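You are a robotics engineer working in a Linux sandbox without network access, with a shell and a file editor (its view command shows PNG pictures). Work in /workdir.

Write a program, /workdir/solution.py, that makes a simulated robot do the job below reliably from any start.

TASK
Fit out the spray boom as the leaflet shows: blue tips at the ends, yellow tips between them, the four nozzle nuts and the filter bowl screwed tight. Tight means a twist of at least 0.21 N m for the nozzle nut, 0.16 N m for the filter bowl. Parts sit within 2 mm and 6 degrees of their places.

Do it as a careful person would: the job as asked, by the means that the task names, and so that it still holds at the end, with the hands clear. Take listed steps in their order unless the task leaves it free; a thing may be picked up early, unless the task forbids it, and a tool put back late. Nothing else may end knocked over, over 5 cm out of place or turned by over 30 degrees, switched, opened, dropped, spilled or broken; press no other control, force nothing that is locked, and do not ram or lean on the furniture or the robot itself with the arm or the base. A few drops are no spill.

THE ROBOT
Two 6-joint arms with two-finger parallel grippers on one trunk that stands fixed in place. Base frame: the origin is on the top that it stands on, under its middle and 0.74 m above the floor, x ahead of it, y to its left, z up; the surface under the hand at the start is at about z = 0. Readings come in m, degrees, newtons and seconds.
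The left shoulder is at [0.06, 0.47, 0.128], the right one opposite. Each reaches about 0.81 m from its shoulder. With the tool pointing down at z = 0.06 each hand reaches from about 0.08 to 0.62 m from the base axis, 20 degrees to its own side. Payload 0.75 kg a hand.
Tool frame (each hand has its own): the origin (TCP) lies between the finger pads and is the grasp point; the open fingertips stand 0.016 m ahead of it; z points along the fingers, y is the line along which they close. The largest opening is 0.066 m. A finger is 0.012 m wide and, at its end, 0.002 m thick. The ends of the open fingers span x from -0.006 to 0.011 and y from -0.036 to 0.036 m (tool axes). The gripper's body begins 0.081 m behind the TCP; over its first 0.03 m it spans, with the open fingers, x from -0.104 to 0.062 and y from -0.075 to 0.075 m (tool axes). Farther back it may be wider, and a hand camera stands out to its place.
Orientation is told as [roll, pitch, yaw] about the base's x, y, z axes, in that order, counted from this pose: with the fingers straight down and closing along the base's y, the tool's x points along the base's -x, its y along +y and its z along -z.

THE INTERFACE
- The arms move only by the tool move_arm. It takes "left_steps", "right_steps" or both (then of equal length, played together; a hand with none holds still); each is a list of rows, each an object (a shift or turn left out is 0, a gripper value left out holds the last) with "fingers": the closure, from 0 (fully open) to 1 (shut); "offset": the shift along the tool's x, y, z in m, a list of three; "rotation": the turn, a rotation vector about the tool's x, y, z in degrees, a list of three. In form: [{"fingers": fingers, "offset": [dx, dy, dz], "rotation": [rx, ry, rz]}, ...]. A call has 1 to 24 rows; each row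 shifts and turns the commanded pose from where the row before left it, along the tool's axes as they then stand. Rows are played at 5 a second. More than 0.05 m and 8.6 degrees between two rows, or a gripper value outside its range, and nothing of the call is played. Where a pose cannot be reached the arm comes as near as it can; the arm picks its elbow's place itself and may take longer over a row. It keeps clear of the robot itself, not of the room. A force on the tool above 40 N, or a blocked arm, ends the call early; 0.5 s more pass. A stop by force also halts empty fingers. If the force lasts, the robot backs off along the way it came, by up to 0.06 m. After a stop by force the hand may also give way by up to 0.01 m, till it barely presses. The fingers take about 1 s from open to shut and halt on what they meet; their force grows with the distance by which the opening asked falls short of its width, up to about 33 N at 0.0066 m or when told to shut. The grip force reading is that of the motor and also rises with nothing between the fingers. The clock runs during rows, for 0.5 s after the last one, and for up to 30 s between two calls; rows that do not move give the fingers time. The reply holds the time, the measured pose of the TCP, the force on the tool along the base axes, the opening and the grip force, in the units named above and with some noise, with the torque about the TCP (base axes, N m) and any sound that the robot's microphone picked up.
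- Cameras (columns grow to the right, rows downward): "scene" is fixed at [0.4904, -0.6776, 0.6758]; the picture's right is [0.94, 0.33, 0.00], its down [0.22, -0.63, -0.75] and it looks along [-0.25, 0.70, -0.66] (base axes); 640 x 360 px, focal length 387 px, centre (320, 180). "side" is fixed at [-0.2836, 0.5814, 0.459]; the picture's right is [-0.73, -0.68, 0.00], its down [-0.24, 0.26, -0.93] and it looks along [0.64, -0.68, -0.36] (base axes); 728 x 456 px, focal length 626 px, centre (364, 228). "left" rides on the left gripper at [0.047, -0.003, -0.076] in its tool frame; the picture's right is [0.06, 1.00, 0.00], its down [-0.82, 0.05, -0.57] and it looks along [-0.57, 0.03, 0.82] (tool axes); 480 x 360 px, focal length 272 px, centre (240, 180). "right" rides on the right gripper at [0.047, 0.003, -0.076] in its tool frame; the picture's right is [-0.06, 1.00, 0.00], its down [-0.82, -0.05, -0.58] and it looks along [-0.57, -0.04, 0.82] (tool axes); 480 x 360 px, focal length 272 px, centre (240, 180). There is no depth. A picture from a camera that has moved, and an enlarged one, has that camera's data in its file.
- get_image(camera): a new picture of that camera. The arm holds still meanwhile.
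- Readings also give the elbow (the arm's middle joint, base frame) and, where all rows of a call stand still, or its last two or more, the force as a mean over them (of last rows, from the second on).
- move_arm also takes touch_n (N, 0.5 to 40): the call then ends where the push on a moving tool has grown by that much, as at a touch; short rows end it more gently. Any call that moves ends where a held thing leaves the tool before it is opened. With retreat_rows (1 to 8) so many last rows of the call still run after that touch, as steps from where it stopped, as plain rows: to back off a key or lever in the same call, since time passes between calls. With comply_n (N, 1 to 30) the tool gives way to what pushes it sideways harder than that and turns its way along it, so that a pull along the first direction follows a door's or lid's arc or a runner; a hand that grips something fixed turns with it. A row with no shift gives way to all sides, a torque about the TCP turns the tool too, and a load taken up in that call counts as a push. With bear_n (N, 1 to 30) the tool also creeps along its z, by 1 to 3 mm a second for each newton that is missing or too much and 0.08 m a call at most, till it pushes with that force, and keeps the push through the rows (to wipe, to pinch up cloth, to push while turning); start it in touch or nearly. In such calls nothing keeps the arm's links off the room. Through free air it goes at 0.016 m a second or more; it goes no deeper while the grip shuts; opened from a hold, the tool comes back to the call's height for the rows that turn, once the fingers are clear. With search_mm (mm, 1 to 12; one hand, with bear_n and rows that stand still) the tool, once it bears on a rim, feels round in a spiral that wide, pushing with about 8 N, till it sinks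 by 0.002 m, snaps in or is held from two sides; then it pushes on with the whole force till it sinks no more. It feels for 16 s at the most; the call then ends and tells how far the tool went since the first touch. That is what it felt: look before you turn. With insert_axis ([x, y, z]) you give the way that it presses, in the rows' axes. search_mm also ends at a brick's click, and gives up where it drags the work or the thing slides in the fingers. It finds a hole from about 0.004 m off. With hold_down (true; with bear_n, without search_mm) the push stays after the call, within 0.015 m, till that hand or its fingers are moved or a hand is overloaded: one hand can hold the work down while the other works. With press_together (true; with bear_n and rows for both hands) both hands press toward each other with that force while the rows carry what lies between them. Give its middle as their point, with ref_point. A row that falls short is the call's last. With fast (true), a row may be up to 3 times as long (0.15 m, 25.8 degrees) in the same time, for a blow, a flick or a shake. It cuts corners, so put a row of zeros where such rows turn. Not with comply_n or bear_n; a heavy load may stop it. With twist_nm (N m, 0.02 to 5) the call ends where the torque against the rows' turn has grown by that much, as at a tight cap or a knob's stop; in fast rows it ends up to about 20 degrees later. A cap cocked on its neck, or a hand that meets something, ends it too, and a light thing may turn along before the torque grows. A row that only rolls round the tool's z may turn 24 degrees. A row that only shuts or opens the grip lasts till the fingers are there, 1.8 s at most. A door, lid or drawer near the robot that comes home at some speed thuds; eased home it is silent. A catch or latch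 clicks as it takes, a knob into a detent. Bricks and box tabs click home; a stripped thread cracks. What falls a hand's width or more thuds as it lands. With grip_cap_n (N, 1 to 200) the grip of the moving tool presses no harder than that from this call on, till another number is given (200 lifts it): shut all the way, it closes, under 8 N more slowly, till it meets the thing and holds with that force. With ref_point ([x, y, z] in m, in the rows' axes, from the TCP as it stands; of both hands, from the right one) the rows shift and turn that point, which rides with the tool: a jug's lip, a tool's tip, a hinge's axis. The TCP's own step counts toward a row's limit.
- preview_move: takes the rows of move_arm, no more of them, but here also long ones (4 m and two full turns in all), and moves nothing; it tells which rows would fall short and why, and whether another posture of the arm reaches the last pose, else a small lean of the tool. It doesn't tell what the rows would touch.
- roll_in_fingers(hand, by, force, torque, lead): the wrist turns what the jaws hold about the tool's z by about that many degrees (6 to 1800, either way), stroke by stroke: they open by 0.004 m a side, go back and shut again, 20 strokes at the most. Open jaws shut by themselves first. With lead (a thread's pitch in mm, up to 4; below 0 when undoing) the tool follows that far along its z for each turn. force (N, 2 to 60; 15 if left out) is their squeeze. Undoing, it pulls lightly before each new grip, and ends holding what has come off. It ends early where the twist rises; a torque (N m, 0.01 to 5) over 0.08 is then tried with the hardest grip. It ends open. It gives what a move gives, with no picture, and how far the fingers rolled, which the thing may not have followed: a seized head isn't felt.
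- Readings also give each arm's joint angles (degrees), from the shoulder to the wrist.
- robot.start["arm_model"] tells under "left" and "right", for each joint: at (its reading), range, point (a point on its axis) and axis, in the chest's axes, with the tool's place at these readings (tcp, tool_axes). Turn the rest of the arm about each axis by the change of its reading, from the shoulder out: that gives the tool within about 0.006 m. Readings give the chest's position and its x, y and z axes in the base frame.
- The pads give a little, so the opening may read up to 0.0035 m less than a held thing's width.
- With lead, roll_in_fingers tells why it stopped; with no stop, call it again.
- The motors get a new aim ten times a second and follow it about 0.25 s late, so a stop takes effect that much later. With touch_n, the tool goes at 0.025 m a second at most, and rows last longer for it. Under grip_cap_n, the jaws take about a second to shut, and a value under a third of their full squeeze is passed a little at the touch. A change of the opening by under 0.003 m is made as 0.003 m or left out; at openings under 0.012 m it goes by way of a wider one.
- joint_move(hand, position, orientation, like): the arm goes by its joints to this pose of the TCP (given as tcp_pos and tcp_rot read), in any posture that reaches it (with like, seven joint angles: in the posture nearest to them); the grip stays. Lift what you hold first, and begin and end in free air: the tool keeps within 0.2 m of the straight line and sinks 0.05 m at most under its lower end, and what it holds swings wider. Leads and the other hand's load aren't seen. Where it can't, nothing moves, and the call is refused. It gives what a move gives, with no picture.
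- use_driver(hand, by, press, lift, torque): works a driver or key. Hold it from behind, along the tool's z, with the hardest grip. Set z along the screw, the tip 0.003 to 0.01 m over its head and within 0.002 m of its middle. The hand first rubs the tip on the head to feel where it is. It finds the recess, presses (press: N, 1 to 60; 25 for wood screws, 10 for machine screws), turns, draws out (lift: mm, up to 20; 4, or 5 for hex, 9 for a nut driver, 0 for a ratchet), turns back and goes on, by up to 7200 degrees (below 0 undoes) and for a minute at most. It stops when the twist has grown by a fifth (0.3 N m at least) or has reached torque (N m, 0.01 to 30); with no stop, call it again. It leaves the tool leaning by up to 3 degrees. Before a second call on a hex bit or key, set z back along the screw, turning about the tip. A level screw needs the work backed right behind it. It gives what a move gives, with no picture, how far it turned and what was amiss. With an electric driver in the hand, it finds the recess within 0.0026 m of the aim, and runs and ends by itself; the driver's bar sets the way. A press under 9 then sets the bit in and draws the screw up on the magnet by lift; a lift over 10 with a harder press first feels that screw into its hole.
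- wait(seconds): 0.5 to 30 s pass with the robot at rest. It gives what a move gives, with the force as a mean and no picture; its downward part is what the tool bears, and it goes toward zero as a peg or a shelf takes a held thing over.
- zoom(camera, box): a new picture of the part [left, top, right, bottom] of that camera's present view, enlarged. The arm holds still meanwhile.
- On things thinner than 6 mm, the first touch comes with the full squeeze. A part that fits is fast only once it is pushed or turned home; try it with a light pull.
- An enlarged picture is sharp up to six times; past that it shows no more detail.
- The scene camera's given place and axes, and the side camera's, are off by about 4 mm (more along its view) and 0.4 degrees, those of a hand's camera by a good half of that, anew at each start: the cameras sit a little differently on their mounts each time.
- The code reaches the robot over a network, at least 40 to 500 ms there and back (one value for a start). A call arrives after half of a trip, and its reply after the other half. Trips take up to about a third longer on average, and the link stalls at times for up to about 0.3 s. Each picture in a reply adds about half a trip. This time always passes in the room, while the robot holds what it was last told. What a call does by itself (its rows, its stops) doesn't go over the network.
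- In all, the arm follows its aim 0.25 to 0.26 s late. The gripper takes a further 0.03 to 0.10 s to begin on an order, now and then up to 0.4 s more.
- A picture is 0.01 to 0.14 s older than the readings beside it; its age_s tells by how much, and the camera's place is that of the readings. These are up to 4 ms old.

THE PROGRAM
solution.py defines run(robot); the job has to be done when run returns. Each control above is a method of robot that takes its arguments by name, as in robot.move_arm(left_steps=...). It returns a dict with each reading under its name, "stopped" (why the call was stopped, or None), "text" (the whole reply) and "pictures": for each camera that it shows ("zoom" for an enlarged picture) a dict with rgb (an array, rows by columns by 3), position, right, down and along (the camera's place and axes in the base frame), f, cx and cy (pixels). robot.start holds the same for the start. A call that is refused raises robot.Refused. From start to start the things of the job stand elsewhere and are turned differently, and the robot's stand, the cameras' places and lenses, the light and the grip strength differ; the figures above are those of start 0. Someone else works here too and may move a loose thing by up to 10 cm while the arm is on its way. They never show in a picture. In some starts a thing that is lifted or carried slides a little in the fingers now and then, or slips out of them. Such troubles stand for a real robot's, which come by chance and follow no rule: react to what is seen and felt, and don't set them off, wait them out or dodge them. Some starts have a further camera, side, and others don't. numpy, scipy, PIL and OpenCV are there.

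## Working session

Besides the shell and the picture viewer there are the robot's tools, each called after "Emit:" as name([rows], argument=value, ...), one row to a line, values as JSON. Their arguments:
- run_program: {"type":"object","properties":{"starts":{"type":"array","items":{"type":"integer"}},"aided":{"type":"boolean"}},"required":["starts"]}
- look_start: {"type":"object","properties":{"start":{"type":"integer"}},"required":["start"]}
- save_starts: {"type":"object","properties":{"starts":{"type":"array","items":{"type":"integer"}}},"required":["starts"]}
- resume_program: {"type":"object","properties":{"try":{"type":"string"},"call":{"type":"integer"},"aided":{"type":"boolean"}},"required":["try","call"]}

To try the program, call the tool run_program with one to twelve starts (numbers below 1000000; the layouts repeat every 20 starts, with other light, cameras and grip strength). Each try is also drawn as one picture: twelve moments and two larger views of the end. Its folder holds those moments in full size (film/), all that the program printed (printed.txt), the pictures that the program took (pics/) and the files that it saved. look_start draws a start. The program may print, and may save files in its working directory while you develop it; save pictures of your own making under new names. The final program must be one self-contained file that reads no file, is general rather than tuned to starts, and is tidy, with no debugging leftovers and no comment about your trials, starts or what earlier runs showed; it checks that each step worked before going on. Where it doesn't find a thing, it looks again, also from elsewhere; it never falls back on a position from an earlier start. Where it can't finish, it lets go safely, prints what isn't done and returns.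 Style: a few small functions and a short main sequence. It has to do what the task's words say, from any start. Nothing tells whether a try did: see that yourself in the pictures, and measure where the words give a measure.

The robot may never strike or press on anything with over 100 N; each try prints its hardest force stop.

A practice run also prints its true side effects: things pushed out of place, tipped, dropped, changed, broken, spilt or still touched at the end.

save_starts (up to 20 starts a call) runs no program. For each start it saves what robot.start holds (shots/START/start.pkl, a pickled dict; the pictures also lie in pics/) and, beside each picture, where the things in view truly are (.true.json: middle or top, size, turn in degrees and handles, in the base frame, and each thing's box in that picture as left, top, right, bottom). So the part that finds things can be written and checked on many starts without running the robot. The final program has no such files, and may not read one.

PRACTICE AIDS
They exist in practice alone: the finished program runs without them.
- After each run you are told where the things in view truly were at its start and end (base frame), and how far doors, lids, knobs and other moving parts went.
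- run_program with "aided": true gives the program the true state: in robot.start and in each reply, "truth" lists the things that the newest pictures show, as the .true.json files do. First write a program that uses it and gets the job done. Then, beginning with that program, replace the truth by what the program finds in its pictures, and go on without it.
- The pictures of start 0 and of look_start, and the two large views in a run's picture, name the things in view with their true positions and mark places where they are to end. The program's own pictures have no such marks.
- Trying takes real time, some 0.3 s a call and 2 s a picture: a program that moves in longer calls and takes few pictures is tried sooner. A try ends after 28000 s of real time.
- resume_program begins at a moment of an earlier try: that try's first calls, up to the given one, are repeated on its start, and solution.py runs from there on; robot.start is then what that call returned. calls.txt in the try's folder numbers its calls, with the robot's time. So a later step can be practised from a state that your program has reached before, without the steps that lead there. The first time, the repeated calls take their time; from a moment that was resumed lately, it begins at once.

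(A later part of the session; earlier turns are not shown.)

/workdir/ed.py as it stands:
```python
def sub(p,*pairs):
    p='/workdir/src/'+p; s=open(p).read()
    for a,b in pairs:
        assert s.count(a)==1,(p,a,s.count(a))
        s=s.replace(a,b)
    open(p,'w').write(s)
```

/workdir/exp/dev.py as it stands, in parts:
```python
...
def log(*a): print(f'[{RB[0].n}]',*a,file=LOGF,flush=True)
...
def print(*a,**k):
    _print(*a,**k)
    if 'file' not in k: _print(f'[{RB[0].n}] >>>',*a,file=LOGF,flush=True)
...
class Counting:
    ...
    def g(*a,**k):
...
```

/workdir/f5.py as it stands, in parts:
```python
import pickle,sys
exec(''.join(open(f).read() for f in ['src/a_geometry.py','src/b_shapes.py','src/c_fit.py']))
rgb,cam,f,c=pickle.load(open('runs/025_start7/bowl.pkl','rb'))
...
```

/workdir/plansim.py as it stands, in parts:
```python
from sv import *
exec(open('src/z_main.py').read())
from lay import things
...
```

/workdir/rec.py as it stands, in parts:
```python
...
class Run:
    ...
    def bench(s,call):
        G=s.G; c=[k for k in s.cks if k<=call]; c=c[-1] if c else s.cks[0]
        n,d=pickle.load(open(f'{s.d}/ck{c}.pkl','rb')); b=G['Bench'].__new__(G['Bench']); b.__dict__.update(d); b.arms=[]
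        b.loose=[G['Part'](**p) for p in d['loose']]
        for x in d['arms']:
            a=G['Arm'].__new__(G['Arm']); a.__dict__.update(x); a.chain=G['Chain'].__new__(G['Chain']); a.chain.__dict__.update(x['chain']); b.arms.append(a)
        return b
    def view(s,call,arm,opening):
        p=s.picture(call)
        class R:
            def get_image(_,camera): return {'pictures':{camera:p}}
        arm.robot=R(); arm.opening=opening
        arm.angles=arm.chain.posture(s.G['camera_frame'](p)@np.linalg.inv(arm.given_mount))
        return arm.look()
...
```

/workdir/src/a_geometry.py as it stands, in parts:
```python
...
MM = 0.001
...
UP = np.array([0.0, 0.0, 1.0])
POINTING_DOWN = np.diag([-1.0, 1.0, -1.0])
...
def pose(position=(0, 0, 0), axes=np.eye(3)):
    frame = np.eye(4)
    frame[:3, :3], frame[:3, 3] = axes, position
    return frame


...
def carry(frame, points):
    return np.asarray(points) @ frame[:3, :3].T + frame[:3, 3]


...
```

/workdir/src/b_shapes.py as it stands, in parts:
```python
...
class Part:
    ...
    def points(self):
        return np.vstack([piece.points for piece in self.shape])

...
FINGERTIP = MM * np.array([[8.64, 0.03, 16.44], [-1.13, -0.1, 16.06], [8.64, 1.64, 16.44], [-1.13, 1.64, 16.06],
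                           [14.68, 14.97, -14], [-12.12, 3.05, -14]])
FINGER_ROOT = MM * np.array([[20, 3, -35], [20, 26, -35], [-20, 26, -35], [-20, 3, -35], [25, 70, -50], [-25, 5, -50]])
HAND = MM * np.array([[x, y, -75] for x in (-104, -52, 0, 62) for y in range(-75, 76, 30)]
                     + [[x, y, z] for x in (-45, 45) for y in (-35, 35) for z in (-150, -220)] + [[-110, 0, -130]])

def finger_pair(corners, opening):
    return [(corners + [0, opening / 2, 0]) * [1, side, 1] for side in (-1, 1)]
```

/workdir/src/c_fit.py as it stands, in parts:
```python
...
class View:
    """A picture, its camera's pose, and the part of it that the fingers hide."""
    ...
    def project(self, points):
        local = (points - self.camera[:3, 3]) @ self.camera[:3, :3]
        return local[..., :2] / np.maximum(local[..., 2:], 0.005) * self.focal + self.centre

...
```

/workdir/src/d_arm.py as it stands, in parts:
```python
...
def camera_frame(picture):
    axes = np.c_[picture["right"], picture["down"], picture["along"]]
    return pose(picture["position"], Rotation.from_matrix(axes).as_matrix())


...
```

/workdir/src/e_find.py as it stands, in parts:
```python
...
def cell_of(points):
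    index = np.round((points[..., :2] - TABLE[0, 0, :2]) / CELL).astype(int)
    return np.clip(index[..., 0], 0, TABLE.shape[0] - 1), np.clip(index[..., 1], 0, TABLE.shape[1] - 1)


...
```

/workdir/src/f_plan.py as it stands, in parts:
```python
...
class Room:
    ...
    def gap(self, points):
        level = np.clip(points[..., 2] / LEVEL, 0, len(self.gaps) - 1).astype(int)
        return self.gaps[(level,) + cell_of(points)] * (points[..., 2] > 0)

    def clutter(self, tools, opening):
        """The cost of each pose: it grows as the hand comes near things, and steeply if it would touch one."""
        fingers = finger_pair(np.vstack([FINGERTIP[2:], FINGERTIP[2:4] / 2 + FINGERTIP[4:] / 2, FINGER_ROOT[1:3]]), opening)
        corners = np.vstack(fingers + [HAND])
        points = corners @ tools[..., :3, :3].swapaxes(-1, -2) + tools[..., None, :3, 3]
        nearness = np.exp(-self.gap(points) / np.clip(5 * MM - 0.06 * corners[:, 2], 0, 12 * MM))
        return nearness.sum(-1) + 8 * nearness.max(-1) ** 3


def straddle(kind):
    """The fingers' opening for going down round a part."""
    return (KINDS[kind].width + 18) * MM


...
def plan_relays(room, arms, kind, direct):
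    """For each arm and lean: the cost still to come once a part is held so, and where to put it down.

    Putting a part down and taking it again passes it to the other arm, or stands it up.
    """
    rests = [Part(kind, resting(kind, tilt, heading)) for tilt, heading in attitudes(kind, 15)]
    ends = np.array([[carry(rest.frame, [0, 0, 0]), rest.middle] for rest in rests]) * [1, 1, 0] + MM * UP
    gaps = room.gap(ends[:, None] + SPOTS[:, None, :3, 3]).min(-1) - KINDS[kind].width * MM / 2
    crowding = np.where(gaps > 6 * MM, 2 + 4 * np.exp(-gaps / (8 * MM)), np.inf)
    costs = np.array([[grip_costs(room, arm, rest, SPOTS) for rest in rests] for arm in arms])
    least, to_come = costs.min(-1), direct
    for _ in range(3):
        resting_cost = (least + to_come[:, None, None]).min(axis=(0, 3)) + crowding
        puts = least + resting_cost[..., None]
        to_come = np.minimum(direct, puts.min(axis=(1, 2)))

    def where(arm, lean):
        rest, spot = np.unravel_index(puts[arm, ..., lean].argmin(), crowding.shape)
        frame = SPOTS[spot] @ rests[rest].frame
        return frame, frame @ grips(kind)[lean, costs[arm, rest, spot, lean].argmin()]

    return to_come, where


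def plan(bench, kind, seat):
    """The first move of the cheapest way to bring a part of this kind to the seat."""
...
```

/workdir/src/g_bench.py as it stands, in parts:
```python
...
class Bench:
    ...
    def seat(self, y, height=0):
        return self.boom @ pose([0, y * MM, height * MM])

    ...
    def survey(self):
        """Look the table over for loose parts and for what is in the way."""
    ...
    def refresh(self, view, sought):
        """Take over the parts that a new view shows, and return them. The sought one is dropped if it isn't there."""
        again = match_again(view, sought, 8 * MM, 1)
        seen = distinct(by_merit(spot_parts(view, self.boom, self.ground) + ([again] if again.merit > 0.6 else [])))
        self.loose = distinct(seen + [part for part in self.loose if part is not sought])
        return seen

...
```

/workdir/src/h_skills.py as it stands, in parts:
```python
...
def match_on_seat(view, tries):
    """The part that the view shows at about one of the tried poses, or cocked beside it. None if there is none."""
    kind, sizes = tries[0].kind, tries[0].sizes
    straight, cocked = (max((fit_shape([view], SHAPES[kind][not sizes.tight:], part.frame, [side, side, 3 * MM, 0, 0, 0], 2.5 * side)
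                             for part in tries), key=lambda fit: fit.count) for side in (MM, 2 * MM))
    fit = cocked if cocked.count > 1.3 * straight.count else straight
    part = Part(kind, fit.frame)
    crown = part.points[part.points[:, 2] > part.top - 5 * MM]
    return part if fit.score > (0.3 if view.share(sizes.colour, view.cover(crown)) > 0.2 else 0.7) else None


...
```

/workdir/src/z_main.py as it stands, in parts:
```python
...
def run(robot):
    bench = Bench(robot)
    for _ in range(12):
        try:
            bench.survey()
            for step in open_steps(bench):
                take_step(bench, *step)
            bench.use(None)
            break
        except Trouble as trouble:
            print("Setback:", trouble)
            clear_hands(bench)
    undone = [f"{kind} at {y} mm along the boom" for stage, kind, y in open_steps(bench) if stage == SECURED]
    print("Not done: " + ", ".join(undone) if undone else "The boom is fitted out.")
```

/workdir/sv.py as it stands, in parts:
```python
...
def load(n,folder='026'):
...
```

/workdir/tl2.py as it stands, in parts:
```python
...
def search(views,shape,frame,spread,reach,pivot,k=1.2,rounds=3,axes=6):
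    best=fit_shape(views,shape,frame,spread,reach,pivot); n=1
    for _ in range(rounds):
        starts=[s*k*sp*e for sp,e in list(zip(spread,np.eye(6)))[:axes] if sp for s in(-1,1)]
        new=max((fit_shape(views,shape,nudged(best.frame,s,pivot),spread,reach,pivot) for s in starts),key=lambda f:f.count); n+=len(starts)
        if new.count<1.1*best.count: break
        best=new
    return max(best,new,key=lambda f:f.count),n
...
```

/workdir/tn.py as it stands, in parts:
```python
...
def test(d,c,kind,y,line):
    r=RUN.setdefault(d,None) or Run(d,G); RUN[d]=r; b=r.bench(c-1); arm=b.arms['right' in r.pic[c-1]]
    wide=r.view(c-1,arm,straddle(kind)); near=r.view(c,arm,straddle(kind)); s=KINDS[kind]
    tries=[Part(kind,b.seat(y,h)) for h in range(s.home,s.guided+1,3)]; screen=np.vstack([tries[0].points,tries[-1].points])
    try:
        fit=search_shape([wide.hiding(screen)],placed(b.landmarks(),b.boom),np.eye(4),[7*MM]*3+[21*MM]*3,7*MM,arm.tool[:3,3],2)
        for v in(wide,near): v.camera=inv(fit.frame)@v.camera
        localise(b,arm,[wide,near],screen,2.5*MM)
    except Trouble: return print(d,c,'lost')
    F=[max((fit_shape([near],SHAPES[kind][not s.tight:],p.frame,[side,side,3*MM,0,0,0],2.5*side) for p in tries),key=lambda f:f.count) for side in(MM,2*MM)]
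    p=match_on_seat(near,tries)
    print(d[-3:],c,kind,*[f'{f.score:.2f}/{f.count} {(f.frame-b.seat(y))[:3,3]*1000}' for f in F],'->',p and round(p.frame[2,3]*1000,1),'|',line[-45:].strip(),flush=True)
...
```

```bash
cd /workdir && sed -i 's/for side in (MM, 2 \* MM))/for side in (MM, 3 * MM))/' src/h_skills.py && sed -i 's/for side in(MM,2\*MM)/for side in(MM,3*MM)/' tn.py && timeout 550 python3 tn.py | grep -E "None|tilt (1[0-9]|5)$" | cut -c1-120; for f in runs/032_*/log.txt runs/029_start229/log.txt; do grep -h -B1 -A4 -E "sink .*lim 25" $f | grep -E "height strainer|lim 25" | awk -v f=${f:14:3} '/height/{h=$0; sub(/.*strainer /,"",h); sub(/ share.*truth/,"",h); if(p){print f,p,"=>",h; p=""} else g=h} /lim 25/{p=$0; sub(/.*sink/,"",p); sub(/lim 25/,"",p); sub(/\(to [0-9.]*\)/,"",p); p=g" |"p}'; done | cut -c1-190 | sed -E 's/\[ *[0-9]+\. +(-?[0-9]+)\.\]/y\1/g' | head -64
```

```text
229 264 strainer 0.21/25 [ 0.   0.1 48.9] 0.75/90 [-0.8 -6.6 62.1] -> 62.1 | False d50 truth [155. -63.] foot 60 tilt 16
229 298 strainer 0.20/24 [ 0.2  0.2 48.8] 0.75/90 [-0.8 -6.5 62. ] -> 62.0 | False d54 truth [155. -63.] foot 60 tilt 16
229 453 strainer 0.84/101 [ 0.   2.5 56.8] 0.88/105 [ 0.4  2.6 56.1] -> 56.8 | 70 True d89 truth [155. -58.] foot 55 til
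229 456 strainer 0.84/101 [-0.   2.6 56.9] 0.86/104 [ 0.1  2.7 56.8] -> 56.9 | 66 True d93 truth [155. -58.] foot 55 til
229 520 strainer 0.37/45 [ 0.  -0.5 43.3] 0.38/46 [-1.7 -0.5 43.1] -> None | False d101 truth [155. -59.] foot 43 tilt 1
255 257 strainer 0.17/20 [ 0.3  1.2 57.8] 0.80/96 [-0.1  4.6 60.3] -> 60.3 | alse d44 truth [ 255. -158.] foot 58 tilt 1
255 289 strainer 0.17/21 [ 0.2  1.1 58.2] 0.79/95 [-0.2  4.6 60.4] -> 60.4 | alse d48 truth [ 255. -158.] foot 58 tilt 1
255 424 strainer 0.34/41 [ 0.   1.9 64.1] 0.79/96 [ 3.4  2.5 54.8] -> 54.8 | True d77 truth [ 256. -159.] foot 54 tilt 1
255 427 strainer 0.37/45 [-0.1  1.9 63.3] 0.80/96 [ 3.1  2.4 54.9] -> 54.9 | True d81 truth [ 256. -159.] foot 54 tilt 1
255 679 blue tip 0.06/5 [-0.4 -0.4 67.2] 0.07/6 [-2.1 -0.  68.1] -> None | alse d127 truth [ 255. -279.] foot 69 tilt 1
242 333 strainer 0.29/35 [-0.1 -0.5 46.4] 0.42/51 [-4.6 -0.5 58.8] -> None | False d52 truth [189. -26.] foot -5 tilt 86
242 1160 nut 0.03/4 [-0.   0.3 58.3] 0.09/13 [-3.  -3.  57.9] -> None | 5 False d199 truth [282. 143.] foot 0 tilt 0
242 2046 filter 0.05/5 [ 0.2 -0.3 50.3] 0.10/10 [ 2.8 -0.4 51.5] -> None | False d300 truth [238. -16.] foot -1 tilt 90
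242 2234 bowl 0.11/22 [ 0.4  0.2 43.1] 0.11/22 [-0.5 -0.3 44.9] -> None | lse d325 truth [ 295. -125.] foot -1 tilt 92
250 231 strainer 0.22/27 [ 0.2 -0.1 43. ] 0.30/36 [-3.8 -0.1 51.5] -> None | False d34 truth [ 205. -230.] foot 43 tilt 
250 1185 nut 0.02/3 [-0.  -0.  58.8] 0.11/15 [-2.2 -3.  58.3] -> None | 5 False d188 truth [296. -23.] foot 0 tilt 0
223 286 strainer 0.35/42 [-0.1 -0.2 43.7] 0.39/47 [-1.6 -0.1 50.6] -> None | 00 False d42 truth [101. 200.] foot 0 tilt 
223 899 blue tip 0.08/7 [-0.7  0.  66.3] 0.06/5 [ 1.   0.2 72.5] -> None | 3 False d158 truth [  0. 191.] foot 0 tilt 0
223 1013 nut 0.01/2 [-0.4  0.1 57.4] 0.14/20 [-3.9  2.8 60.3] -> None | 7 False d181 truth [341. 174.] foot 0 tilt 0
228 134 strainer 0.46/55 [-0.5 -0.3 43.6] 0.46/55 [-0.9 -0.5 44.6] -> None | False d14 truth [ 331. -137.] foot 0 tilt 0
228 829 blue tip 0.05/4 [ 0.3  0.3 73.5] 0.05/4 [ 0.9  0.3 72.5] -> None | alse d145 truth [213. 257.] foot -6 tilt 108
240 [ 1.9 -0.4 59.8] 0.88 y-230 foot 61 tilt 2 | 94.4->71.7  off [-0.2 -0.3] F 5.9->33.8  bend 12.8 steps 22 0/0/-1 => [ 1.9  0.  41.7] 0.89 y-230 foot 43 tilt 1
240 [ 1.5 -0.  58.5] 0.93 y130 foot 59 tilt 2 | 96.5->70.4  off [-0.2 -0.4] F 5.9->31.4  bend 14.0 steps 20 0/-0/-0 => [ 1.3 -0.1 42.3] 0.98 y129 foot 43 tilt 0
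240 [ 0.3  0.2 64.1] 0.96 y-110 foot 64 tilt 1 | 99.0->73.6  off [-0.   0.5] F 4.6->31.5  bend 16.6 steps 21 0/0/-0 => [-0.   0.3 43.7] 0.97 y-109 foot 43 tilt 1
240 [-0.1 -0.4 63.4] 0.98 y10 foot 62 tilt 0 | 101.2->73.1  off [ 0.2 -0.5] F 4.3->30.6  bend 24.0 steps 26 -0/-0/-0 => [-0.4  0.  44.2] 0.98 y10 foot 43 tilt 0
242 [ 2.8 -0.5 60.8] 0.72 y-230 foot 61 tilt 3 | 94.9->71.8  off [-0.1 -0.5] F 5.6->31.2  bend 8.2 steps 22 -0/0/-0 => [ 2.1 -0.3 43. ] 0.81 y-230 foot 43 tilt 1
242 [ 2.1  0.6 62.3] 0.78 y130 foot 62 tilt 1 | 97.6->72.0  off [ 0.7 -1. ] F 4.6->31.1  bend 14.5 steps 20 0/0/0 => [ 2.2  0.  42.9] 0.83 y129 foot 43 tilt 0
242 [ 0.2  0.3 66.3] 0.85 y-111 foot 65 tilt 1 | 101.4->73.9  off [-0.5  1.3] F 6.0->32.8  bend 16.5 steps 22 -0/0/-0 => [-0.4  0.8 44.5] 0.83 y-110 foot 43 tilt 0
242 [ 1.  -0.3 64.4] 0.81 y9 foot 62 tilt 2 | 101.9->73.7  off [-1. -1.] F 4.9->31.5  bend 21.8 steps 25 -1/0/-0 => [ 0.  -0.3 44.5] 0.96 y9 foot 43 tilt 0
243 [ 2.3  0.3 64.6] 0.84 y-229 foot 65 tilt 2 | 99.6->71.3  off [-0.1 -0.4] F 5.5->33.1  bend 10.1 steps 26 -0/0/-1 => [ 1.8  0.  41.6] 0.91 y-230 foot 43 tilt 1
243 [ 2.4 -0.1 59. ] 0.84 y130 foot 60 tilt 0 | 94.4->70.3  off [ 0.7 -0.3] F 4.7->30.2  bend 17.9 steps 21 0/0/-0 => [ 2.1 -0.1 42.7] 0.78 y130 foot 43 tilt 0
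243 [-0.   0.6 62. ] 1.00 y-109 foot 62 tilt 0 | 100.2->72.9  off [0.3 0. ] F 4.2->32.0  bend 18.7 steps 23 0/0/0 => [ 0.   0.7 43.8] 0.98 y-109 foot 43 tilt 0
243 [-0.5 -1.3 67.3] 0.98 y10 foot 66 tilt 0 | 103.4->73.0  off [0.9 2.4] F 1.4->27.6  bend 35.6 steps 33 0/-0/0 => [ 0.1  0.  44.6] 0.82 y10 foot 43 tilt 0
247 [ 1.6  0.  59.4] 0.97 y-280 foot 60 tilt 1 | 92.5->71.5  off [ 0.7 -0.3] F 4.9->34.9  bend 8.7 steps 23 1/0/-1 => [ 2.3  0.1 41. ] 0.87 y-280 foot 43 tilt 2
247 [ 2.4 -0.5 60.9] 0.82 y79 foot 61 tilt 3 | 96.6->71.4  off [-1.2  0.2] F 4.7->31.9  bend 18.8 steps 22 0/-0/1 => [ 1.5 -0.3 42.5] 0.97 y79 foot 43 tilt 1
247 [ 0.7  0.5 64.6] 0.93 y-160 foot 64 tilt 1 | 101.4->72.5  off [-0.2 -0.3] F 0.4->29.7  bend 18.9 steps 24 0/0/-0 => [-0.4  0.4 43.4] 0.96 y-159 foot 43 tilt 0
247 [ 0.4 -1.5 66.6] 0.98 y-41 foot 65 tilt 2 | 104.2->72.9  off [0.7 0.8] F -1.9->26.6  bend 28.7 steps 30 0/0/-0 => [ 0.3  0.2 43.9] 0.96 y-39 foot 43 tilt 1
248 [ 1.6 -0.3 60.8] 0.99 y-230 foot 61 tilt 0 | 95.3->72.7  off [0.7 0.8] F 5.1->32.3  bend 8.9 steps 22 0/0/-1 => [ 1.9 -0.4 41.9] 0.84 y-230 foot 43 tilt 1
248 [ 1.8  0.2 59.5] 0.94 y130 foot 60 tilt 0 | 95.9->70.3  off [0.5 0.2] F 5.6->30.8  bend 14.4 steps 20 -0/-0/0 => [ 1.7 -0.1 42.6] 0.97 y129 foot 43 tilt 1
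248 [ 0.3  0.5 64.4] 0.98 y-110 foot 64 tilt 0 | 100.2->73.8  off [ 0.2 -1.3] F 1.0->27.8  bend 21.5 steps 24 0/-0/-0 => [-0.5  0.1 43.8] 0.98 y-110 foot 43 tilt 0
248 [ 0.1 -1.3 66.9] 0.98 y9 foot 66 tilt 1 | 104.5->73.0  off [0.5 1.7] F 0.2->28.9  bend 32.5 steps 32 -0/0/1 => [-0.1 -0.5 44.1] 0.98 y9 foot 43 tilt 0
250 [ 2.3  0.1 66.1] 0.86 y-230 foot 66 tilt 1 | 100.4->72.6  off [0.3 0.8] F 1.8->29.8  bend 11.5 steps 23 -0/1/-1 => [ 2.   0.  43.4] 0.89 y-230 foot 43 tilt 1
250 [ 1.8  1.2 64.8] 0.84 y130 foot 65 tilt 3 | 101.0->71.0  off [-0.3 -1.8] F -0.9->29.4  bend 18.0 steps 24 0/-0/-0 => [ 1.8  0.4 42.6] 0.81 y130 foot 43 tilt 0
250 [-0.5  0.7 62. ] 0.96 y-110 foot 61 tilt 1 | 96.5->73.6  off [-0.3 -1. ] F 2.9->33.5  bend 19.2 steps 21 -0/0/-0 => [-0.1  0.5 43.7] 0.90 y-109 foot 43 tilt 1
250 [-0.1 -0.5 65.6] 0.84 y9 foot 64 tilt 0 | 102.6->74.5  off [ 0.4 -1.2] F 1.3->26.3  bend 29.9 steps 29 -0/0/0 => [-0.4 -0.2 45.2] 0.86 y9 foot 43 tilt 0
253 [ 1.4 -0.4 61. ] 0.95 y-230 foot 62 tilt 0 | 95.2->71.5  off [0.6 0.3] F 5.5->32.0  bend 9.5 steps 22 -0/0/-0 => [ 1.6 -0.1 43. ] 0.82 y-230 foot 43 tilt 1
253 [ 1.3 -0.6 65.1] 0.98 y129 foot 66 tilt 1 | 99.6->70.8  off [ 0.4 -0.9] F 4.6->32.2  bend 17.2 steps 23 0/0/0 => [ 1.3 -0.2 41.9] 1.00 y129 foot 43 tilt 0
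253 [-0.3  0.9 66.2] 0.97 y-110 foot 65 tilt 1 | 101.2->73.2  off [0.5 0.5] F 2.0->32.7  bend 16.1 steps 22 0/0/-0 => [-0.1  0.6 43.7] 0.96 y-109 foot 43 tilt 0
253 [-1.1  0.2 62.7] 0.97 y10 foot 62 tilt 0 | 98.3->73.2  off [ 1.  -1.5] F 4.5->32.3  bend 26.9 steps 26 -0/0/0 => [-0.2 -0.3 44.2] 0.98 y9 foot 43 tilt 0
255 [ 2.1  0.1 63.3] 0.82 y-280 foot 64 tilt 1 | 97.3->71.4  off [-1.   0.4] F 5.0->36.3  bend 11.0 steps 23 -0/1/-1 => [ 2.   0.2 42.8] 0.78 y-280 foot 43 tilt 1
255 [ 0.7  0.4 60.8] 0.97 y80 foot 62 tilt 1 | 98.4->72.0  off [ 0.7 -0.2] F 5.2->31.2  bend 19.7 steps 23 -0/-0/0 => [ 0.9  0.1 42.4] 1.00 y80 foot 43 tilt 1
255 [ 0.1  0.8 62.5] 0.99 y-160 foot 62 tilt 0 | 96.8->89.0  off [-0.2  1.5] F 3.0->29.9  bend 20.1 steps 14 -0/0/0 => [ 0.3  1.2 57.8] 0.17 y-158 foot 58 tilt 11
255 [-0.1  1.9 63.3] 0.36 y-159 foot 54 tilt 10 | 100.9->73.3  off [-2.5 -1.6] F 0.3->32.0  bend 14.5 steps 21 0/0/-0 => [ 0.2  0.8 44.4] 0.85 y-159 foot 43 tilt 0
255 [ 0.2 -0.2 63.8] 0.93 y-40 foot 62 tilt 1 | 102.1->74.4  off [-0.8  0.7] F -1.9->28.9  bend 30.3 steps 29 0/-0/0 => [-0.2 -0.  44.8] 0.92 y-40 foot 43 tilt 0
256 [ 1.1  0.1 63.9] 0.88 y-130 foot 64 tilt 2 | 99.3->72.5  off [-0.5  0.6] F 4.7->31.4  bend 15.2 steps 21 0/0/-0 => [ 1.5  0.1 42.3] 0.88 y-130 foot 43 tilt 1
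256 [ 2.3 -0.3 60.9] 0.82 y229 foot 61 tilt 1 | 95.6->71.3  off [ 0.1 -0.4] F 3.8->32.2  bend 8.5 steps 21 0/1/0 => [ 1.9 -0.  43. ] 0.88 y230 foot 43 tilt 1
256 [ 0.  -0.3 64.7] 0.97 y-11 foot 64 tilt 1 | 103.8->73.4  off [ 0.3 -0.2] F 2.0->28.5  bend 31.6 steps 31 -0/0/-0 => [ 0.4  0.3 44.1] 0.91 y-10 foot 43 tilt 1
256 [ 0.2 -0.3 67.2] 0.97 y109 foot 66 tilt 1 | 103.9->73.8  off [-0.7 -0.9] F 4.1->32.9  bend 15.9 steps 23 -0/0/0 => [-0.3 -0.5 44.5] 1.00 y109 foot 43 tilt 0
257 [ 1.3 -0.1 65.7] 0.83 y-280 foot 66 tilt 1 | 98.8->71.5  off [ 1.7 -1. ] F 4.4->30.4  bend 10.1 steps 29 -0/1/-1 => [ 1.1 -0.3 43.2] 0.79 y-280 foot 43 tilt 1
257 [ 2.  -0.1 62.8] 0.92 y80 foot 63 tilt 1 | 100.4->71.6  off [-0.4 -0. ] F -2.8->30.0  bend 19.2 steps 24 1/0/1 => [ 2.2 -0.1 41.4] 0.96 y79 foot 43 tilt 1
257 [ 0.3  1.1 66.1] 0.84 y-159 foot 65 tilt 0 | 100.2->73.3  off [0.8 0.3] F 5.1->31.7  bend 16.0 steps 22 -0/0/-0 => [-0.1  0.7 44.7] 0.83 y-159 foot 43 tilt 0
257 [ 0.2 -0.8 68.1] 0.82 y-41 foot 66 tilt 0 | 107.9->74.6  off [0.4 0.5] F -1.1->28.6  bend 20.6 steps 27 -0/0/0 => [ 0.   0.1 45.3] 0.82 y-39 foot 43 tilt 0
258 [ 0.9  0.6 65. ] 0.98 y-229 foot 66 tilt 0 | 99.3->71.3  off [1.3 1.1] F -2.4->32.4  bend 12.0 steps 28 1/0/-0 => [ 0.7 -0.  42.5] 0.94 y-230 foot 43 tilt 1
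258 [ 1.7  0.  60.3] 0.98 y130 foot 61 tilt 0 | 98.0->70.7  off [-0.3 -0.5] F 4.6->30.9  bend 12.7 steps 20 -0/-0/-0 => [ 1.2 -0.3 43.5] 0.98 y129 foot 43 tilt 0
258 [ 0.1  0.9 66.2] 0.99 y-109 foot 66 tilt 0 | 102.5->72.8  off [ 0.3 -1.8] F 1.9->27.1  bend 18.2 steps 24 0/-0/-1 => [-0.4  0.6 43.9] 0.87 y-109 foot 43 tilt 0
258 [ 0.  -0.3 66.6] 0.98 y10 foot 66 tilt 1 | 104.1->72.5  off [0.5 0.3] F 3.5->30.2  bend 20.5 steps 26 -0/-0/0 => [-0.1 -0.3 43.9] 0.99 y10 foot 43 tilt 0
259 [ 1.9  0.2 61.5] 0.84 y-179 foot 62 tilt 2 | 96.3->71.2  off [-0.2 -0. ] F 5.7->33.1  bend 13.6 steps 20 0/0/-1 => [ 1.9 -0.2 41.6] 0.93 y-180 foot 43 tilt 1
259 [ 2.4 -0.  60.8] 0.81 y179 foot 61 tilt 2 | 95.5->70.1  off [-1.1  0.4] F 4.4->36.7  bend 15.0 steps 21 -0/0/0 => [ 1.9 -0.2 41.9] 0.85 y179 foot 43 tilt 1
259 [-0.3 -0.7 66.8] 0.95 y-61 foot 66 tilt 0 | 106.7->73.1  off [-0.5  0.7] F 1.4->29.8  bend 28.4 steps 31 -0/-0/0 => [-0.1 -0.4 44.2] 0.95 y-61 foot 43 tilt 0
259 [-0.4  0.  63.5] 0.95 y60 foot 62 tilt 1 | 102.9->73.0  off [-0.3 -1.3] F 0.3->28.3  bend 28.1 steps 29 0/0/0 => [-0.4 -0.2 44.3] 0.98 y60 foot 43 tilt 0
229 [ 1.1 -0.2 61.1] 0.99 y-180 foot 62 tilt 1 | 95.9->71.4  off [0.4 0. ] F 4.7->31.9  bend 11.3 steps 19 1/0/-1 => [ 1.6  0.1 42.6] 0.96 y-179 foot 43 tilt 1
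229 [ 1.4  0.  59.9] 1.00 y180 foot 60 tilt 0 | 95.5->71.9  off [ 0.9 -0. ] F 6.0->31.0  bend 12.3 steps 19 -0/-0/0 => [ 1.7 -0.1 42.3] 0.97 y180 foot 43 tilt 1
229 [-0.1  2.6 57.1] 0.83 y-58 foot 55 tilt 5 | 94.9->72.3  off [-0.2 -2.2] F 5.2->30.2  bend 15.4 steps 19 1/0/-1 => [-0.3  0.8 43.6] 0.98 y-59 foot 43 tilt 1
229 [ 0.1 -0.3 59.9] 0.97 y60 foot 60 tilt 1 | 97.3->72.8  off [0.6 0.3] F 4.0->30.9  bend 19.5 steps 22 -0/0/-0 => [-0.3 -0.3 43.5] 0.98 y59 foot 43 tilt 0
```

```bash
cd /workdir && cat > tp2.py <<'E'
from tl import *
def yp(T): return '%.0f/%.0f/%.0f'%tuple(Rotation.from_matrix(T[:3,:3]@POINTING_DOWN).as_euler('ZYX',degrees=True))
for d in sorted(glob.glob('runs/032_*'))[int(sys.argv[1])::2]:
    r=Run(d,G); n=0; same=0; seen=set(); t0=time.time()
    for i,l in enumerate(r.log):
        h=re.match(r'\[(\d+)\] ===== put (.*?) (-?\d+) clock',l)
        if not h: continue
        old=next((x for x in r.log[i+1:i+6] if ' plan ' in x),None)
        if not old or (h[2],h[3],old[7:50]) in seen: continue
        seen.add((h[2],h[3],old[7:50])); b=r.bench(int(h[1]))
        try: m=plan(b,h[2],b.seat(int(h[3])))
        except Trouble as e: print(d[-3:],h[1],e); continue
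        oc=float(re.search(r'(left|right) ([\d.]+)',old)[2]); n+=1
        if bool(m.put)!=('put [' in old) or m.cost>oc+1.5: print(d[-3:],old.strip()[:130],'\n      NEW',m.arm.name,f'{m.cost:.1f}',m.part.middle*1000,yp(m.part.frame@m.grip),*(('put',m.put[0][:3,3]*1000,yp(m.put[1]),round(Part(h[2],m.put[0]).tilt)) if m.put else ()),flush=True)
    print(d,n,f'{time.time()-t0:.0f}s',flush=True)
E
(OMP_NUM_THREADS=1 timeout 560 python3 tp2.py 0 >/tmp/p0 & OMP_NUM_THREADS=1 timeout 560 python3 tp2.py 1 >/tmp/p1; wait); cat /tmp/p0 /tmp/p1
```

```text
runs/032_start240 15 8s
runs/032_start243 14 6s
runs/032_start248 14 3s
runs/032_start253 14 6s
runs/032_start256 14 5s
258 [355]  plan strainer left 6.7 [258.7 402.7   8.4] tilt 85 merit 0.77 -40/25/0 put [150. 200.   0.] -15/-60/0 
      NEW left 15.1 [258.7 402.7   8.4] -40/25/0 put [150. 200.   0.] -15/-60/0 0
runs/032_start258 14 7s
242 [491]  plan strainer left 22.0 [534.9 216.3  18.4] tilt 85 merit 0.44 -176/15/0 put [343.3 218.3   7.2] 45/15/-0 
      NEW left 32.4 [534.9 216.3  18.4] -176/15/0 put [338.  222.4   7.2] 60/15/-0 85
242 [1995]  plan filter right 9.0 [233.5 -23.3  10. ] tilt 90 merit 0.82 -136/30/-0 put [300. 175.   0.] 45/-60/0 
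      NEW left 17.1 [233.5 -23.3  10. ] -136/0/0 put [283.  170.6   9. ] 60/0/0 90
runs/032_start242 24 16s
runs/032_start247 14 4s
250 [364]  plan strainer right 13.5 [ 233.3 -261.2    8.3] tilt 85 merit 0.44 -95/25/0 put [ 100. -200.    0.] 0/-60/0 
      NEW right 21.9 [ 233.3 -261.2    8.3] -95/25/0 put [ 100. -200.    0.] 0/-60/0 0
runs/032_start250 20 8s
runs/032_start255 15 6s
runs/032_start257 14 3s
259 [1529]  plan bowl right 5.7 [293.8 -58.4  14.5] tilt 92 merit 0.77 -5/-42/-0 put [ 350. -125.    0.] 120/50/-0 
      NEW right 7.5 [293.8 -58.4  14.5] -5/-2/-0 put [ 367.5 -155.3   18.2] -60/-2/-0 92
runs/032_start259 14 6s
```

```bash
cd /workdir && cat > /tmp/e4.py <<'E'
from ed import sub
sub('f_plan.py',
('''        return self.gaps[(level,) + cell_of(points)] * (points[..., 2] > 0)
''','''        return self.gaps[(level,) + cell_of(points)]
'''),
('''        nearness = np.exp(-self.gap(points) / np.clip(5 * MM - 0.06 * corners[:, 2], 0, 12 * MM))
''','''        gaps = self.gap(points) * (points[..., 2] > np.where(corners[:, 2] > 0.01, -5 * MM, 0))
        nearness = np.exp(-gaps / np.clip(5 * MM - 0.06 * corners[:, 2], 0, 12 * MM))
'''),
(''' for rest in rests]) * [1, 1, 0] + MM * UP''',''' for rest in rests]) * [1, 1, 0]'''))
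sub('z_main.py',('for _ in range(12):\n        try:\n            bench.survey()','for _ in range(25):\n        try:\n            bench.survey()'))
E
python3 /tmp/e4.py; cat >> tp2.py <<'E'
if sys.argv[1]=='1':
    r=Run('runs/032_start242',G); b=r.bench(333); m=plan(b,'strainer',b.seat(60)); print(m.arm.name,f'{m.cost:.1f}',m.part.middle*1000,yp(m.part.frame@m.grip),m.put[0][:3,3]*1000,yp(m.put[1]),round(Part('strainer',m.put[0]).tilt))
E
sed -i 's/r.log\[i+1:i+6\]/r.log[i+1:i+5]/' tp2.py
(OMP_NUM_THREADS=1 timeout 560 python3 tp2.py 0 >/tmp/p0 & OMP_NUM_THREADS=1 timeout 560 python3 tp2.py 1 >/tmp/p1; wait); cat /tmp/p0 /tmp/p1 | grep -v "^runs"
```

```text
258 [355]  plan strainer left 6.7 [258.7 402.7   8.4] tilt 85 merit 0.77 -40/25/0 put [150. 200.   0.] -15/-60/0 
      NEW left 15.1 [258.7 402.7   8.4] -40/25/0 put [150. 200.   0.] -15/-60/0 0
242 [491]  plan strainer left 22.0 [534.9 216.3  18.4] tilt 85 merit 0.44 -176/15/0 put [343.3 218.3   7.2] 45/15/-0 
      NEW left 32.0 [534.9 216.3  18.4] -176/15/0 put [343.3 218.3   7.2] 45/15/-0 85
242 [1995]  plan filter right 9.0 [233.5 -23.3  10. ] tilt 90 merit 0.82 -136/30/-0 put [300. 175.   0.] 45/-60/0 
      NEW left 17.1 [233.5 -23.3  10. ] -136/0/0 put [283.  170.6   9. ] 60/0/0 90
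250 [364]  plan strainer right 13.5 [ 233.3 -261.2    8.3] tilt 85 merit 0.44 -95/25/0 put [ 100. -200.    0.] 0/-60/0 
      NEW right 21.9 [ 233.3 -261.2    8.3] -95/25/0 put [ 100. -200.    0.] 0/-60/0 0
259 [1529]  plan bowl right 5.7 [293.8 -58.4  14.5] tilt 92 merit 0.77 -5/-42/-0 put [ 350. -125.    0.] 120/50/-0 
      NEW right 7.5 [293.8 -58.4  14.5] -5/-2/-0 put [ 367.5 -155.3   18.2] -60/-2/-0 92
right 5.3 [190.8 -28.7   9.9] -30/25/-0 [ 325. -200.    0.] 105/-60/0 0
```

```bash
cd /workdir && cat > tp3.py <<'E'
from tl import *
def yp(T): return '%.0f/%.0f/%.0f'%tuple(Rotation.from_matrix(T[:3,:3]@POINTING_DOWN).as_euler('ZYX',degrees=True))
def why(b,m):
    room=b.room(without=m.part); tool=m.part.frame@m.grip
    fingers = finger_pair(np.vstack([FINGERTIP[2:], FINGERTIP[2:4] / 2 + FINGERTIP[4:] / 2, FINGER_ROOT[1:3]]), straddle(m.part.kind))
    c=np.vstack(fingers+[HAND]); p=carry(tool,c); g=room.gap(p)
    print(m.arm.name,f'{m.cost:.1f}',m.part.middle*1000,yp(tool),m.put and (m.put[0][:3,3]*1000,yp(m.put[1]),round(Part('nut',m.put[0]).tilt)),'clutter',room.clutter(tool,straddle(m.part.kind)))
    for i in np.argsort(g*(p[:,2]>0))[:4]: print('   ',c[i]*1000,p[i]*1000,g[i]*1000)
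r=Run('runs/032_start242',G); b=r.bench(333); m=plan(b,'strainer',b.seat(60)); v=r.view(339,b.arms[1],.066)
print([(p.kind,p.middle*1000,round(p.merit,2)) for p in b.refresh(v,m.part)]); print([p.middle*1000 for p in b.loose if p.kind=='filter'])
why(b,plan(b,'strainer',b.seat(60)))
r=Run('runs/032_start258',G); b=r.bench(355); why(b,plan(b,'strainer',b.seat(60)))
r=Run('runs/032_start259',G); b=r.bench(1529); why(b,plan(b,'bowl',b.seat(0)))
r=Run('runs/032_start242',G); b=r.bench(1995); why(b,plan(b,'filter',b.seat(0)))
E
python3 tp3.py; grep -A6 "^\[1529\]  plan" runs/032_start259/log.txt | cut -c1-170
```

```text
[('strainer', array([200.4, -31.5,  14. ]), np.float64(0.82)), ('nut', array([345.9, -39.7,  12.8]), np.float64(0.78)), ('filter', array([235.8,  -7.4,  35.2]), np.float64(0.63))]
[array([235.8,  -7.4,  35.2])]
right 4.9 [200.4 -31.5  14. ] -28/25/0 (array([ 325., -200.,    0.]), '105/-60/0', 0) clutter 0.9752032803037423
    [-20.   44.5 -35. ] [254.2  -9.9  46.3] 8.595
    [-12.1  21.6 -14. ] [229.2 -22.5  30.6] 9.8379
    [-6.6 20.8  1. ] [218.9 -17.8  19.3] 11.0808
    [ 8.6 20.1 16.4] [200.7  -8.8  11.8] 15.188701
left 15.1 [258.7 402.7   8.4] -40/25/0 (array([150., 200.,   0.]), '-15/-60/0', 0) clutter 10.72591723124768
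    [-104.   75.  -75.] [406.4 375.4  41.5] 0.0
    [ 62. -75. -75.] [194.6 358.7 111.6] 5.73
    [-1.1 20.1 16.1] [270.6 419.    2.4] 8.2158
    [ 62. -45. -75.] [214.1 381.6 111.6] 8.595
right 7.5 [293.8 -58.4  14.5] -5/-2/-0 (array([ 367.5, -155.3,   18.2]), '-60/-2/-0', 92) clutter 0.0477250610583464
    [  8.6 -27.1  16.4] [282.8 -84.6   7.7] 15.567901
    [ -1.1 -27.1  16.1] [292.6 -85.5   8.4] 17.19
    [-1.1 27.1 16.1] [297.7 -31.5   8.4] 20.055
    [ 8.6 27.1 16.4] [288.  -30.6   7.7] 21.2979
left 17.1 [233.5 -23.3  10. ] -136/0/0 (array([283. , 170.6,   9. ]), '60/0/0', 90) clutter 10.579296068013896
    [-1.1 19.6 16.1] [246.3 -38.3   3.9] 0.0
    [ 8.6 19.6 16.4] [253.3 -31.5   3.5] 0.0
    [ -1.1 -19.6  16.1] [219.1  -9.9   3.9] 2.865
    [  8.6 -19.6  16.4] [226.1  -3.2   3.5] 11.080801
[1529]  plan bowl right 5.7 [293.8 -58.4  14.5] tilt 92 merit 0.77 -5/-42/-0 put [ 350. -125.    0.] 120/50/-0
[1533]  plan bowl right 6.3 [293.7 -58.4  14.5] tilt 92 merit 0.73 -5/-42/-0 put [ 350. -125.    0.] 120/50/-0
[1538]    fit pick [ 5.8 -0.7 -2.1] [ 0.   0.  -0.3] 0.53 49 d208 [334.4 -62.2  13.6] truth [307. -58.] foot -3 tilt 92
[1540]    fit pick [-6.2  1.1  3.9] [ 0.   0.  -0.2] 0.37 58 d209 [328.2 -61.3  17.5] truth [307. -58.] foot -3 tilt 92
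[1545]    sink 31.7->23.1 (to 23.7) off [-0.  -0.9] F 4.3->3.9 lim 6 bend -0.6 steps 4 -5/-42/-1
[1548]    hold [-30.2  -0.5  36. ] axis [44.5 -0.4] refit [-2.9 -1.   4.3] [ 0.7 -0.5] 0.14/26 0.48/87 w32.1 d210 est [331.4 -60.1  46.4] 93.1 truth [307. -56.] foot 28 t
[1563]    sink 12.7->-2.7 (to -12.0) off [0.1 0.4] F 4.0->9.6 lim 5 bend 4.6 steps 10 119/51/-1
```

```bash
cd /workdir && python3 - <<'E'
import cv2
a=cv2.imread('start0/pics/000_scene.png'); b=cv2.imread('start0/pics/000_side.png'); print(a.shape,b.shape)
import numpy as np
A=cv2.resize(cv2.imread('shots/2/pics/000_scene.png'),None,fx=1.6,fy=1.6,interpolation=cv2.INTER_CUBIC); B=cv2.resize(cv2.imread('shots/2/pics/000_side.png'),(1024,641),interpolation=cv2.INTER_CUBIC)
cv2.imwrite('v/a.png',np.vstack([A,B]))
E
```

```text
(360, 640, 3) (456, 728, 3)
```

View /workdir/v/a.png

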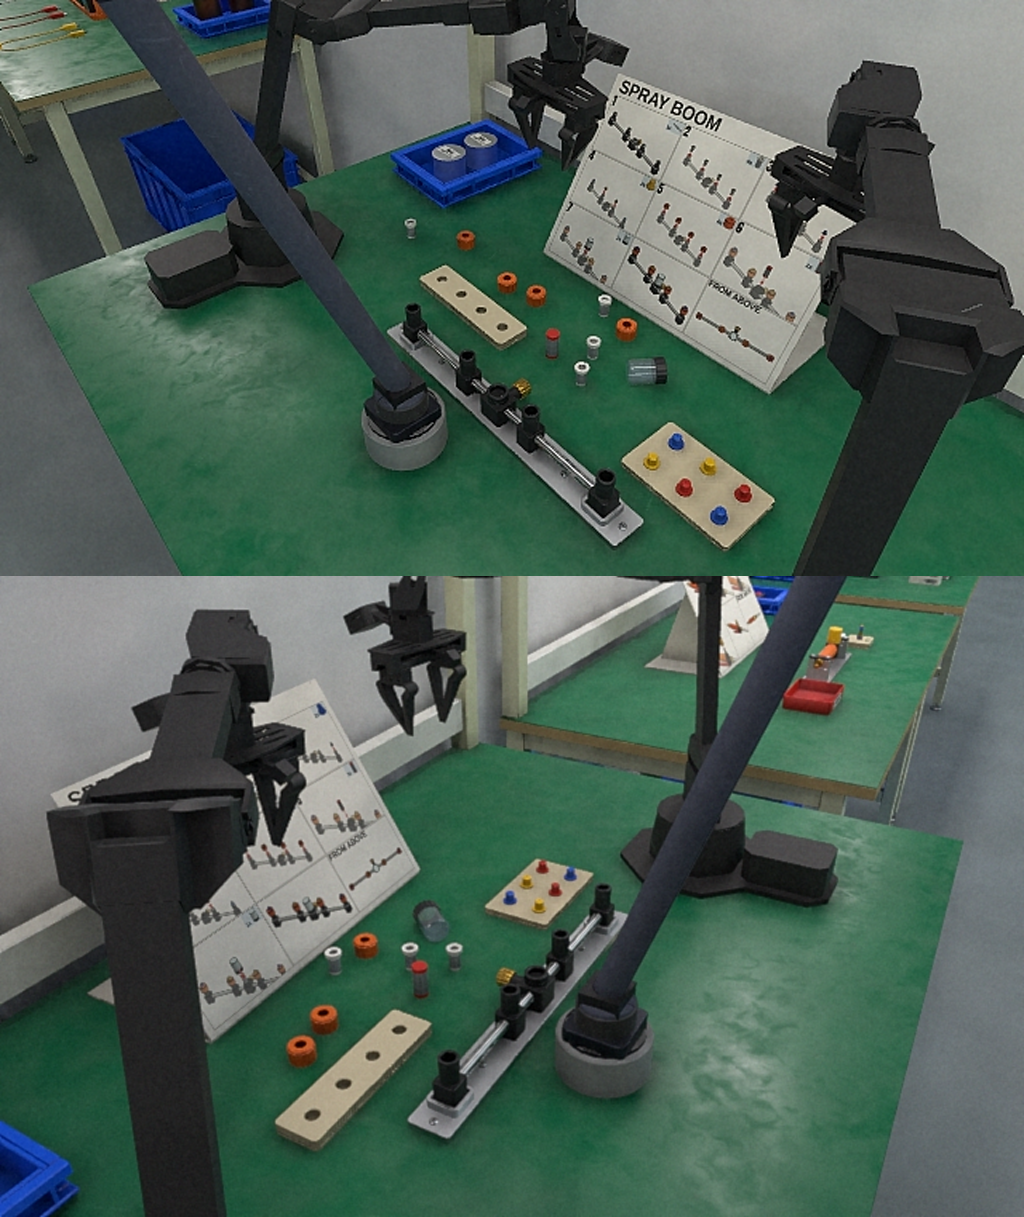

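```bash
cd /workdir && python3 - <<'E'
from tl import *
H=MM*np.array([[x, y, -75] for x in (-35, 35) for y in range(-75, 76, 30)]+[[x, y, z] for x, z in ((-104, -85), (-70, -80), (62, -75)) for y in (-30, 0, 30)]+ [[x, y, z] for x in (-45, 45) for y in (-35, 35) for z in (-150, -220)] + [[-110, 0, -130]])
ims=[]
for s,cam,arm in ((2,'side','right'),(2,'scene','left'),(5,'side','right'),(5,'scene','left'),(8,'side','right'),(8,'scene','left')):
    st=pickle.load(open(f'shots/{s}/start.pkl','rb'))
    if cam not in st['pictures']: continue
    p=st['pictures'][cam]; v=View(p,camera_frame(p),np.ones(3))
    T=pose(st[arm+'_tcp_pos'],Rotation.from_euler('xyz',st[arm+'_tcp_rot'],degrees=True).as_matrix()@POINTING_DOWN)
    u=v.project(carry(T,H)); c=v.project(carry(T,[0,0,-.07])); k=4
    M=np.array([[k,0,240-k*c[0]],[0,k,240-k*c[1]]]); im=cv2.warpAffine((255*(p['rgb'][:,:,::-1]/255)**.5).astype(np.uint8),M,(480,480),flags=cv2.INTER_CUBIC)
    for i,q in enumerate(u): cv2.circle(im,((q-.5-c)*k+240).astype(int).tolist(),3,(0,0,255) if i<12 else (0,255,255) if i<21 else (255,0,0),-1)
    ims.append(im)
ims+=[0*ims[0]]*(-len(ims)%3); cv2.imwrite('v/a.png',np.vstack([np.hstack(ims[i:i+3]) for i in range(0,len(ims),3)]))
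E
```

```text
(no output)
```

View /workdir/v/a.png

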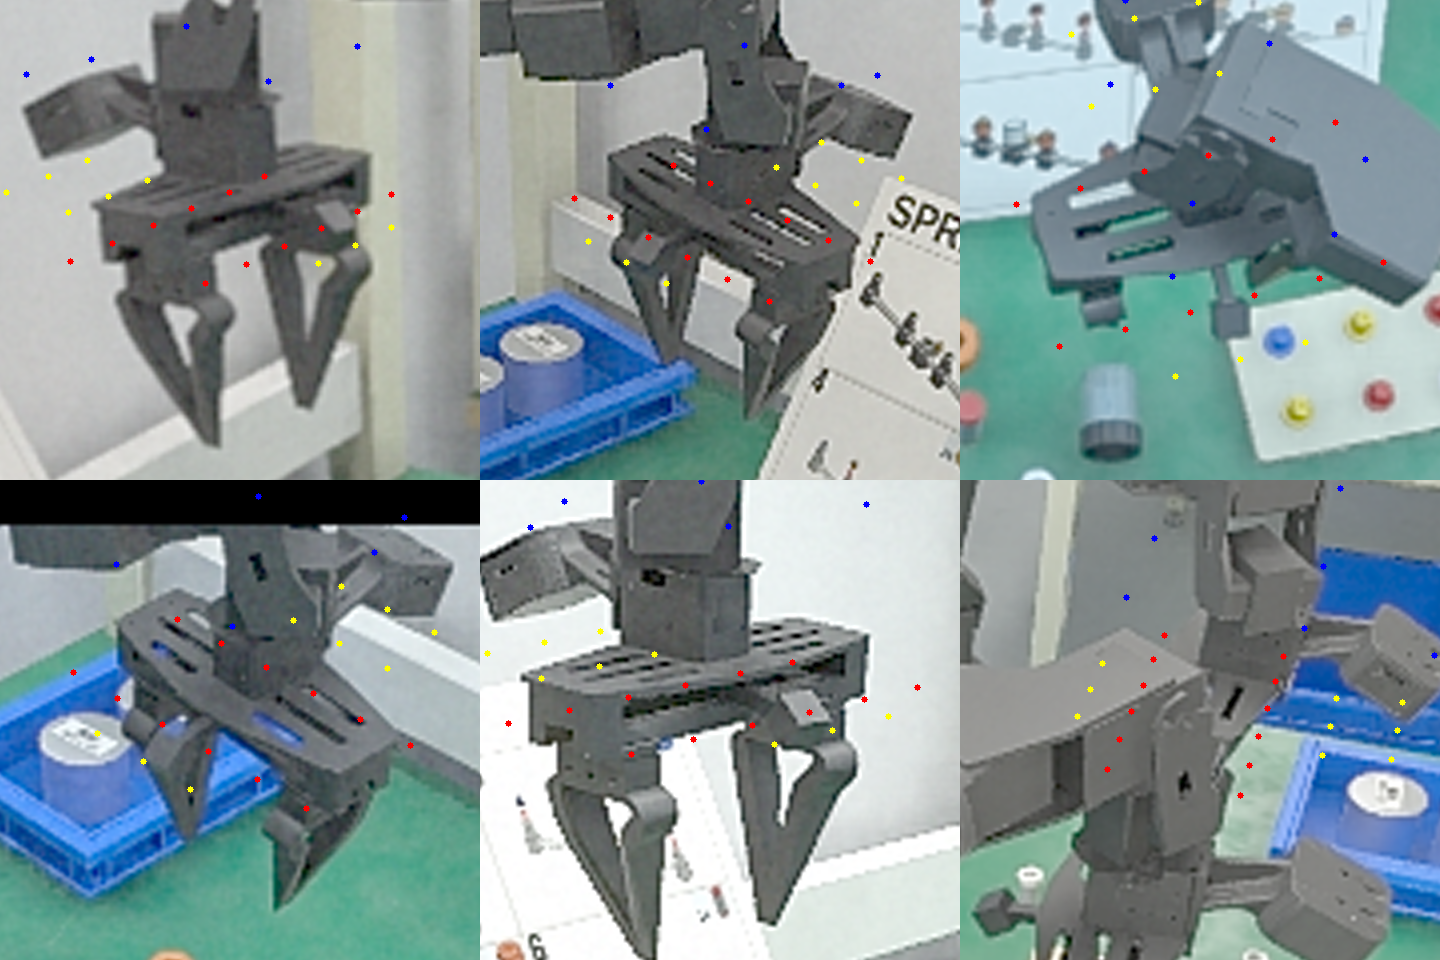

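```bash
cd /workdir && cat > /tmp/e5.py <<'E'
from ed import sub
sub('b_shapes.py',
('''HAND = MM * np.array([[x, y, -75] for x in (-104, -52, 0, 62) for y in range(-75, 76, 30)]
''','''HAND = MM * np.array([[x, y, -75] for x in (-35, 35) for y in range(-75, 76, 30)]
                     + [[x, y, z] for x, z in ((-104, -85), (-70, -80), (62, -75)) for y in (-30, 0, 30)]
'''))
E
python3 /tmp/e5.py; python3 tp3.py | grep -v "^    "; (OMP_NUM_THREADS=1 timeout 560 python3 tp2.py 0 >/tmp/p0 & OMP_NUM_THREADS=1 timeout 560 python3 tp2.py 1 >/tmp/p1; wait); cat /tmp/p0 /tmp/p1 | grep -v "^runs"; ls runs/032_start255/ck2*.pkl runs/029_start229/ck[23]*.pkl; grep -E "=====|>>>" runs/029_start229/log.txt | sed -n 4,10p
```

```text
[('strainer', array([200.4, -31.5,  14. ]), np.float64(0.82)), ('nut', array([345.9, -39.7,  12.8]), np.float64(0.78)), ('filter', array([235.8,  -7.4,  35.2]), np.float64(0.63))]
[array([235.8,  -7.4,  35.2])]
right 4.8 [200.4 -31.5  14. ] -28/25/0 (array([300., 200.,   0.]), '45/-60/0', 0) clutter 0.9621410814767114
left 5.0 [258.7 402.7   8.4] -40/25/0 (array([350., 100.,   0.]), '15/-60/0', 0) clutter 0.7142860003954821
right 6.6 [293.8 -58.4  14.5] -5/-42/-0 (array([225., -50.,   0.]), '-45/50/0', 0) clutter 2.1034765004175204
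right 16.7 [233.5 -23.3  10. ] -136/30/-0 (array([300., 175.,   0.]), '45/-60/0', 0) clutter 12.370319660224405
242 [491]  plan strainer left 22.0 [534.9 216.3  18.4] tilt 85 merit 0.44 -176/15/0 put [343.3 218.3   7.2] 45/15/-0 
      NEW left 30.8 [534.9 216.3  18.4] -176/15/0 put [347.4 213.    7.2] 30/15/-0 85
242 [1995]  plan filter right 9.0 [233.5 -23.3  10. ] tilt 90 merit 0.82 -136/30/-0 put [300. 175.   0.] 45/-60/0 
      NEW right 16.7 [233.5 -23.3  10. ] -136/30/-0 put [300. 175.   0.] 45/-60/0 0
250 [364]  plan strainer right 13.5 [ 233.3 -261.2    8.3] tilt 85 merit 0.44 -95/25/0 put [ 100. -200.    0.] 0/-60/0 
      NEW right 21.3 [ 233.3 -261.2    8.3] -95/25/0 put [ 100. -200.    0.] 0/-60/0 0
right 5.2 [190.8 -28.7   9.9] -30/25/-0 [300. 200.   0.] 45/-60/0 0
runs/029_start229/ck261.pkl
runs/029_start229/ck293.pkl
runs/032_start255/ck232.pkl
runs/032_start255/ck284.pkl
[165] ===== secure strainer 180 clock 278.2
[195] ===== put strainer -60 clock 309.3
[261] ===== secure strainer -60 clock 396.9
[264] >>> Setback: the strainer is not on its place
[293] ===== put strainer -60 clock 468.4
[404] >>> Setback: the strainer does not go into its place
[448] ===== put strainer -60 clock 738.5
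```

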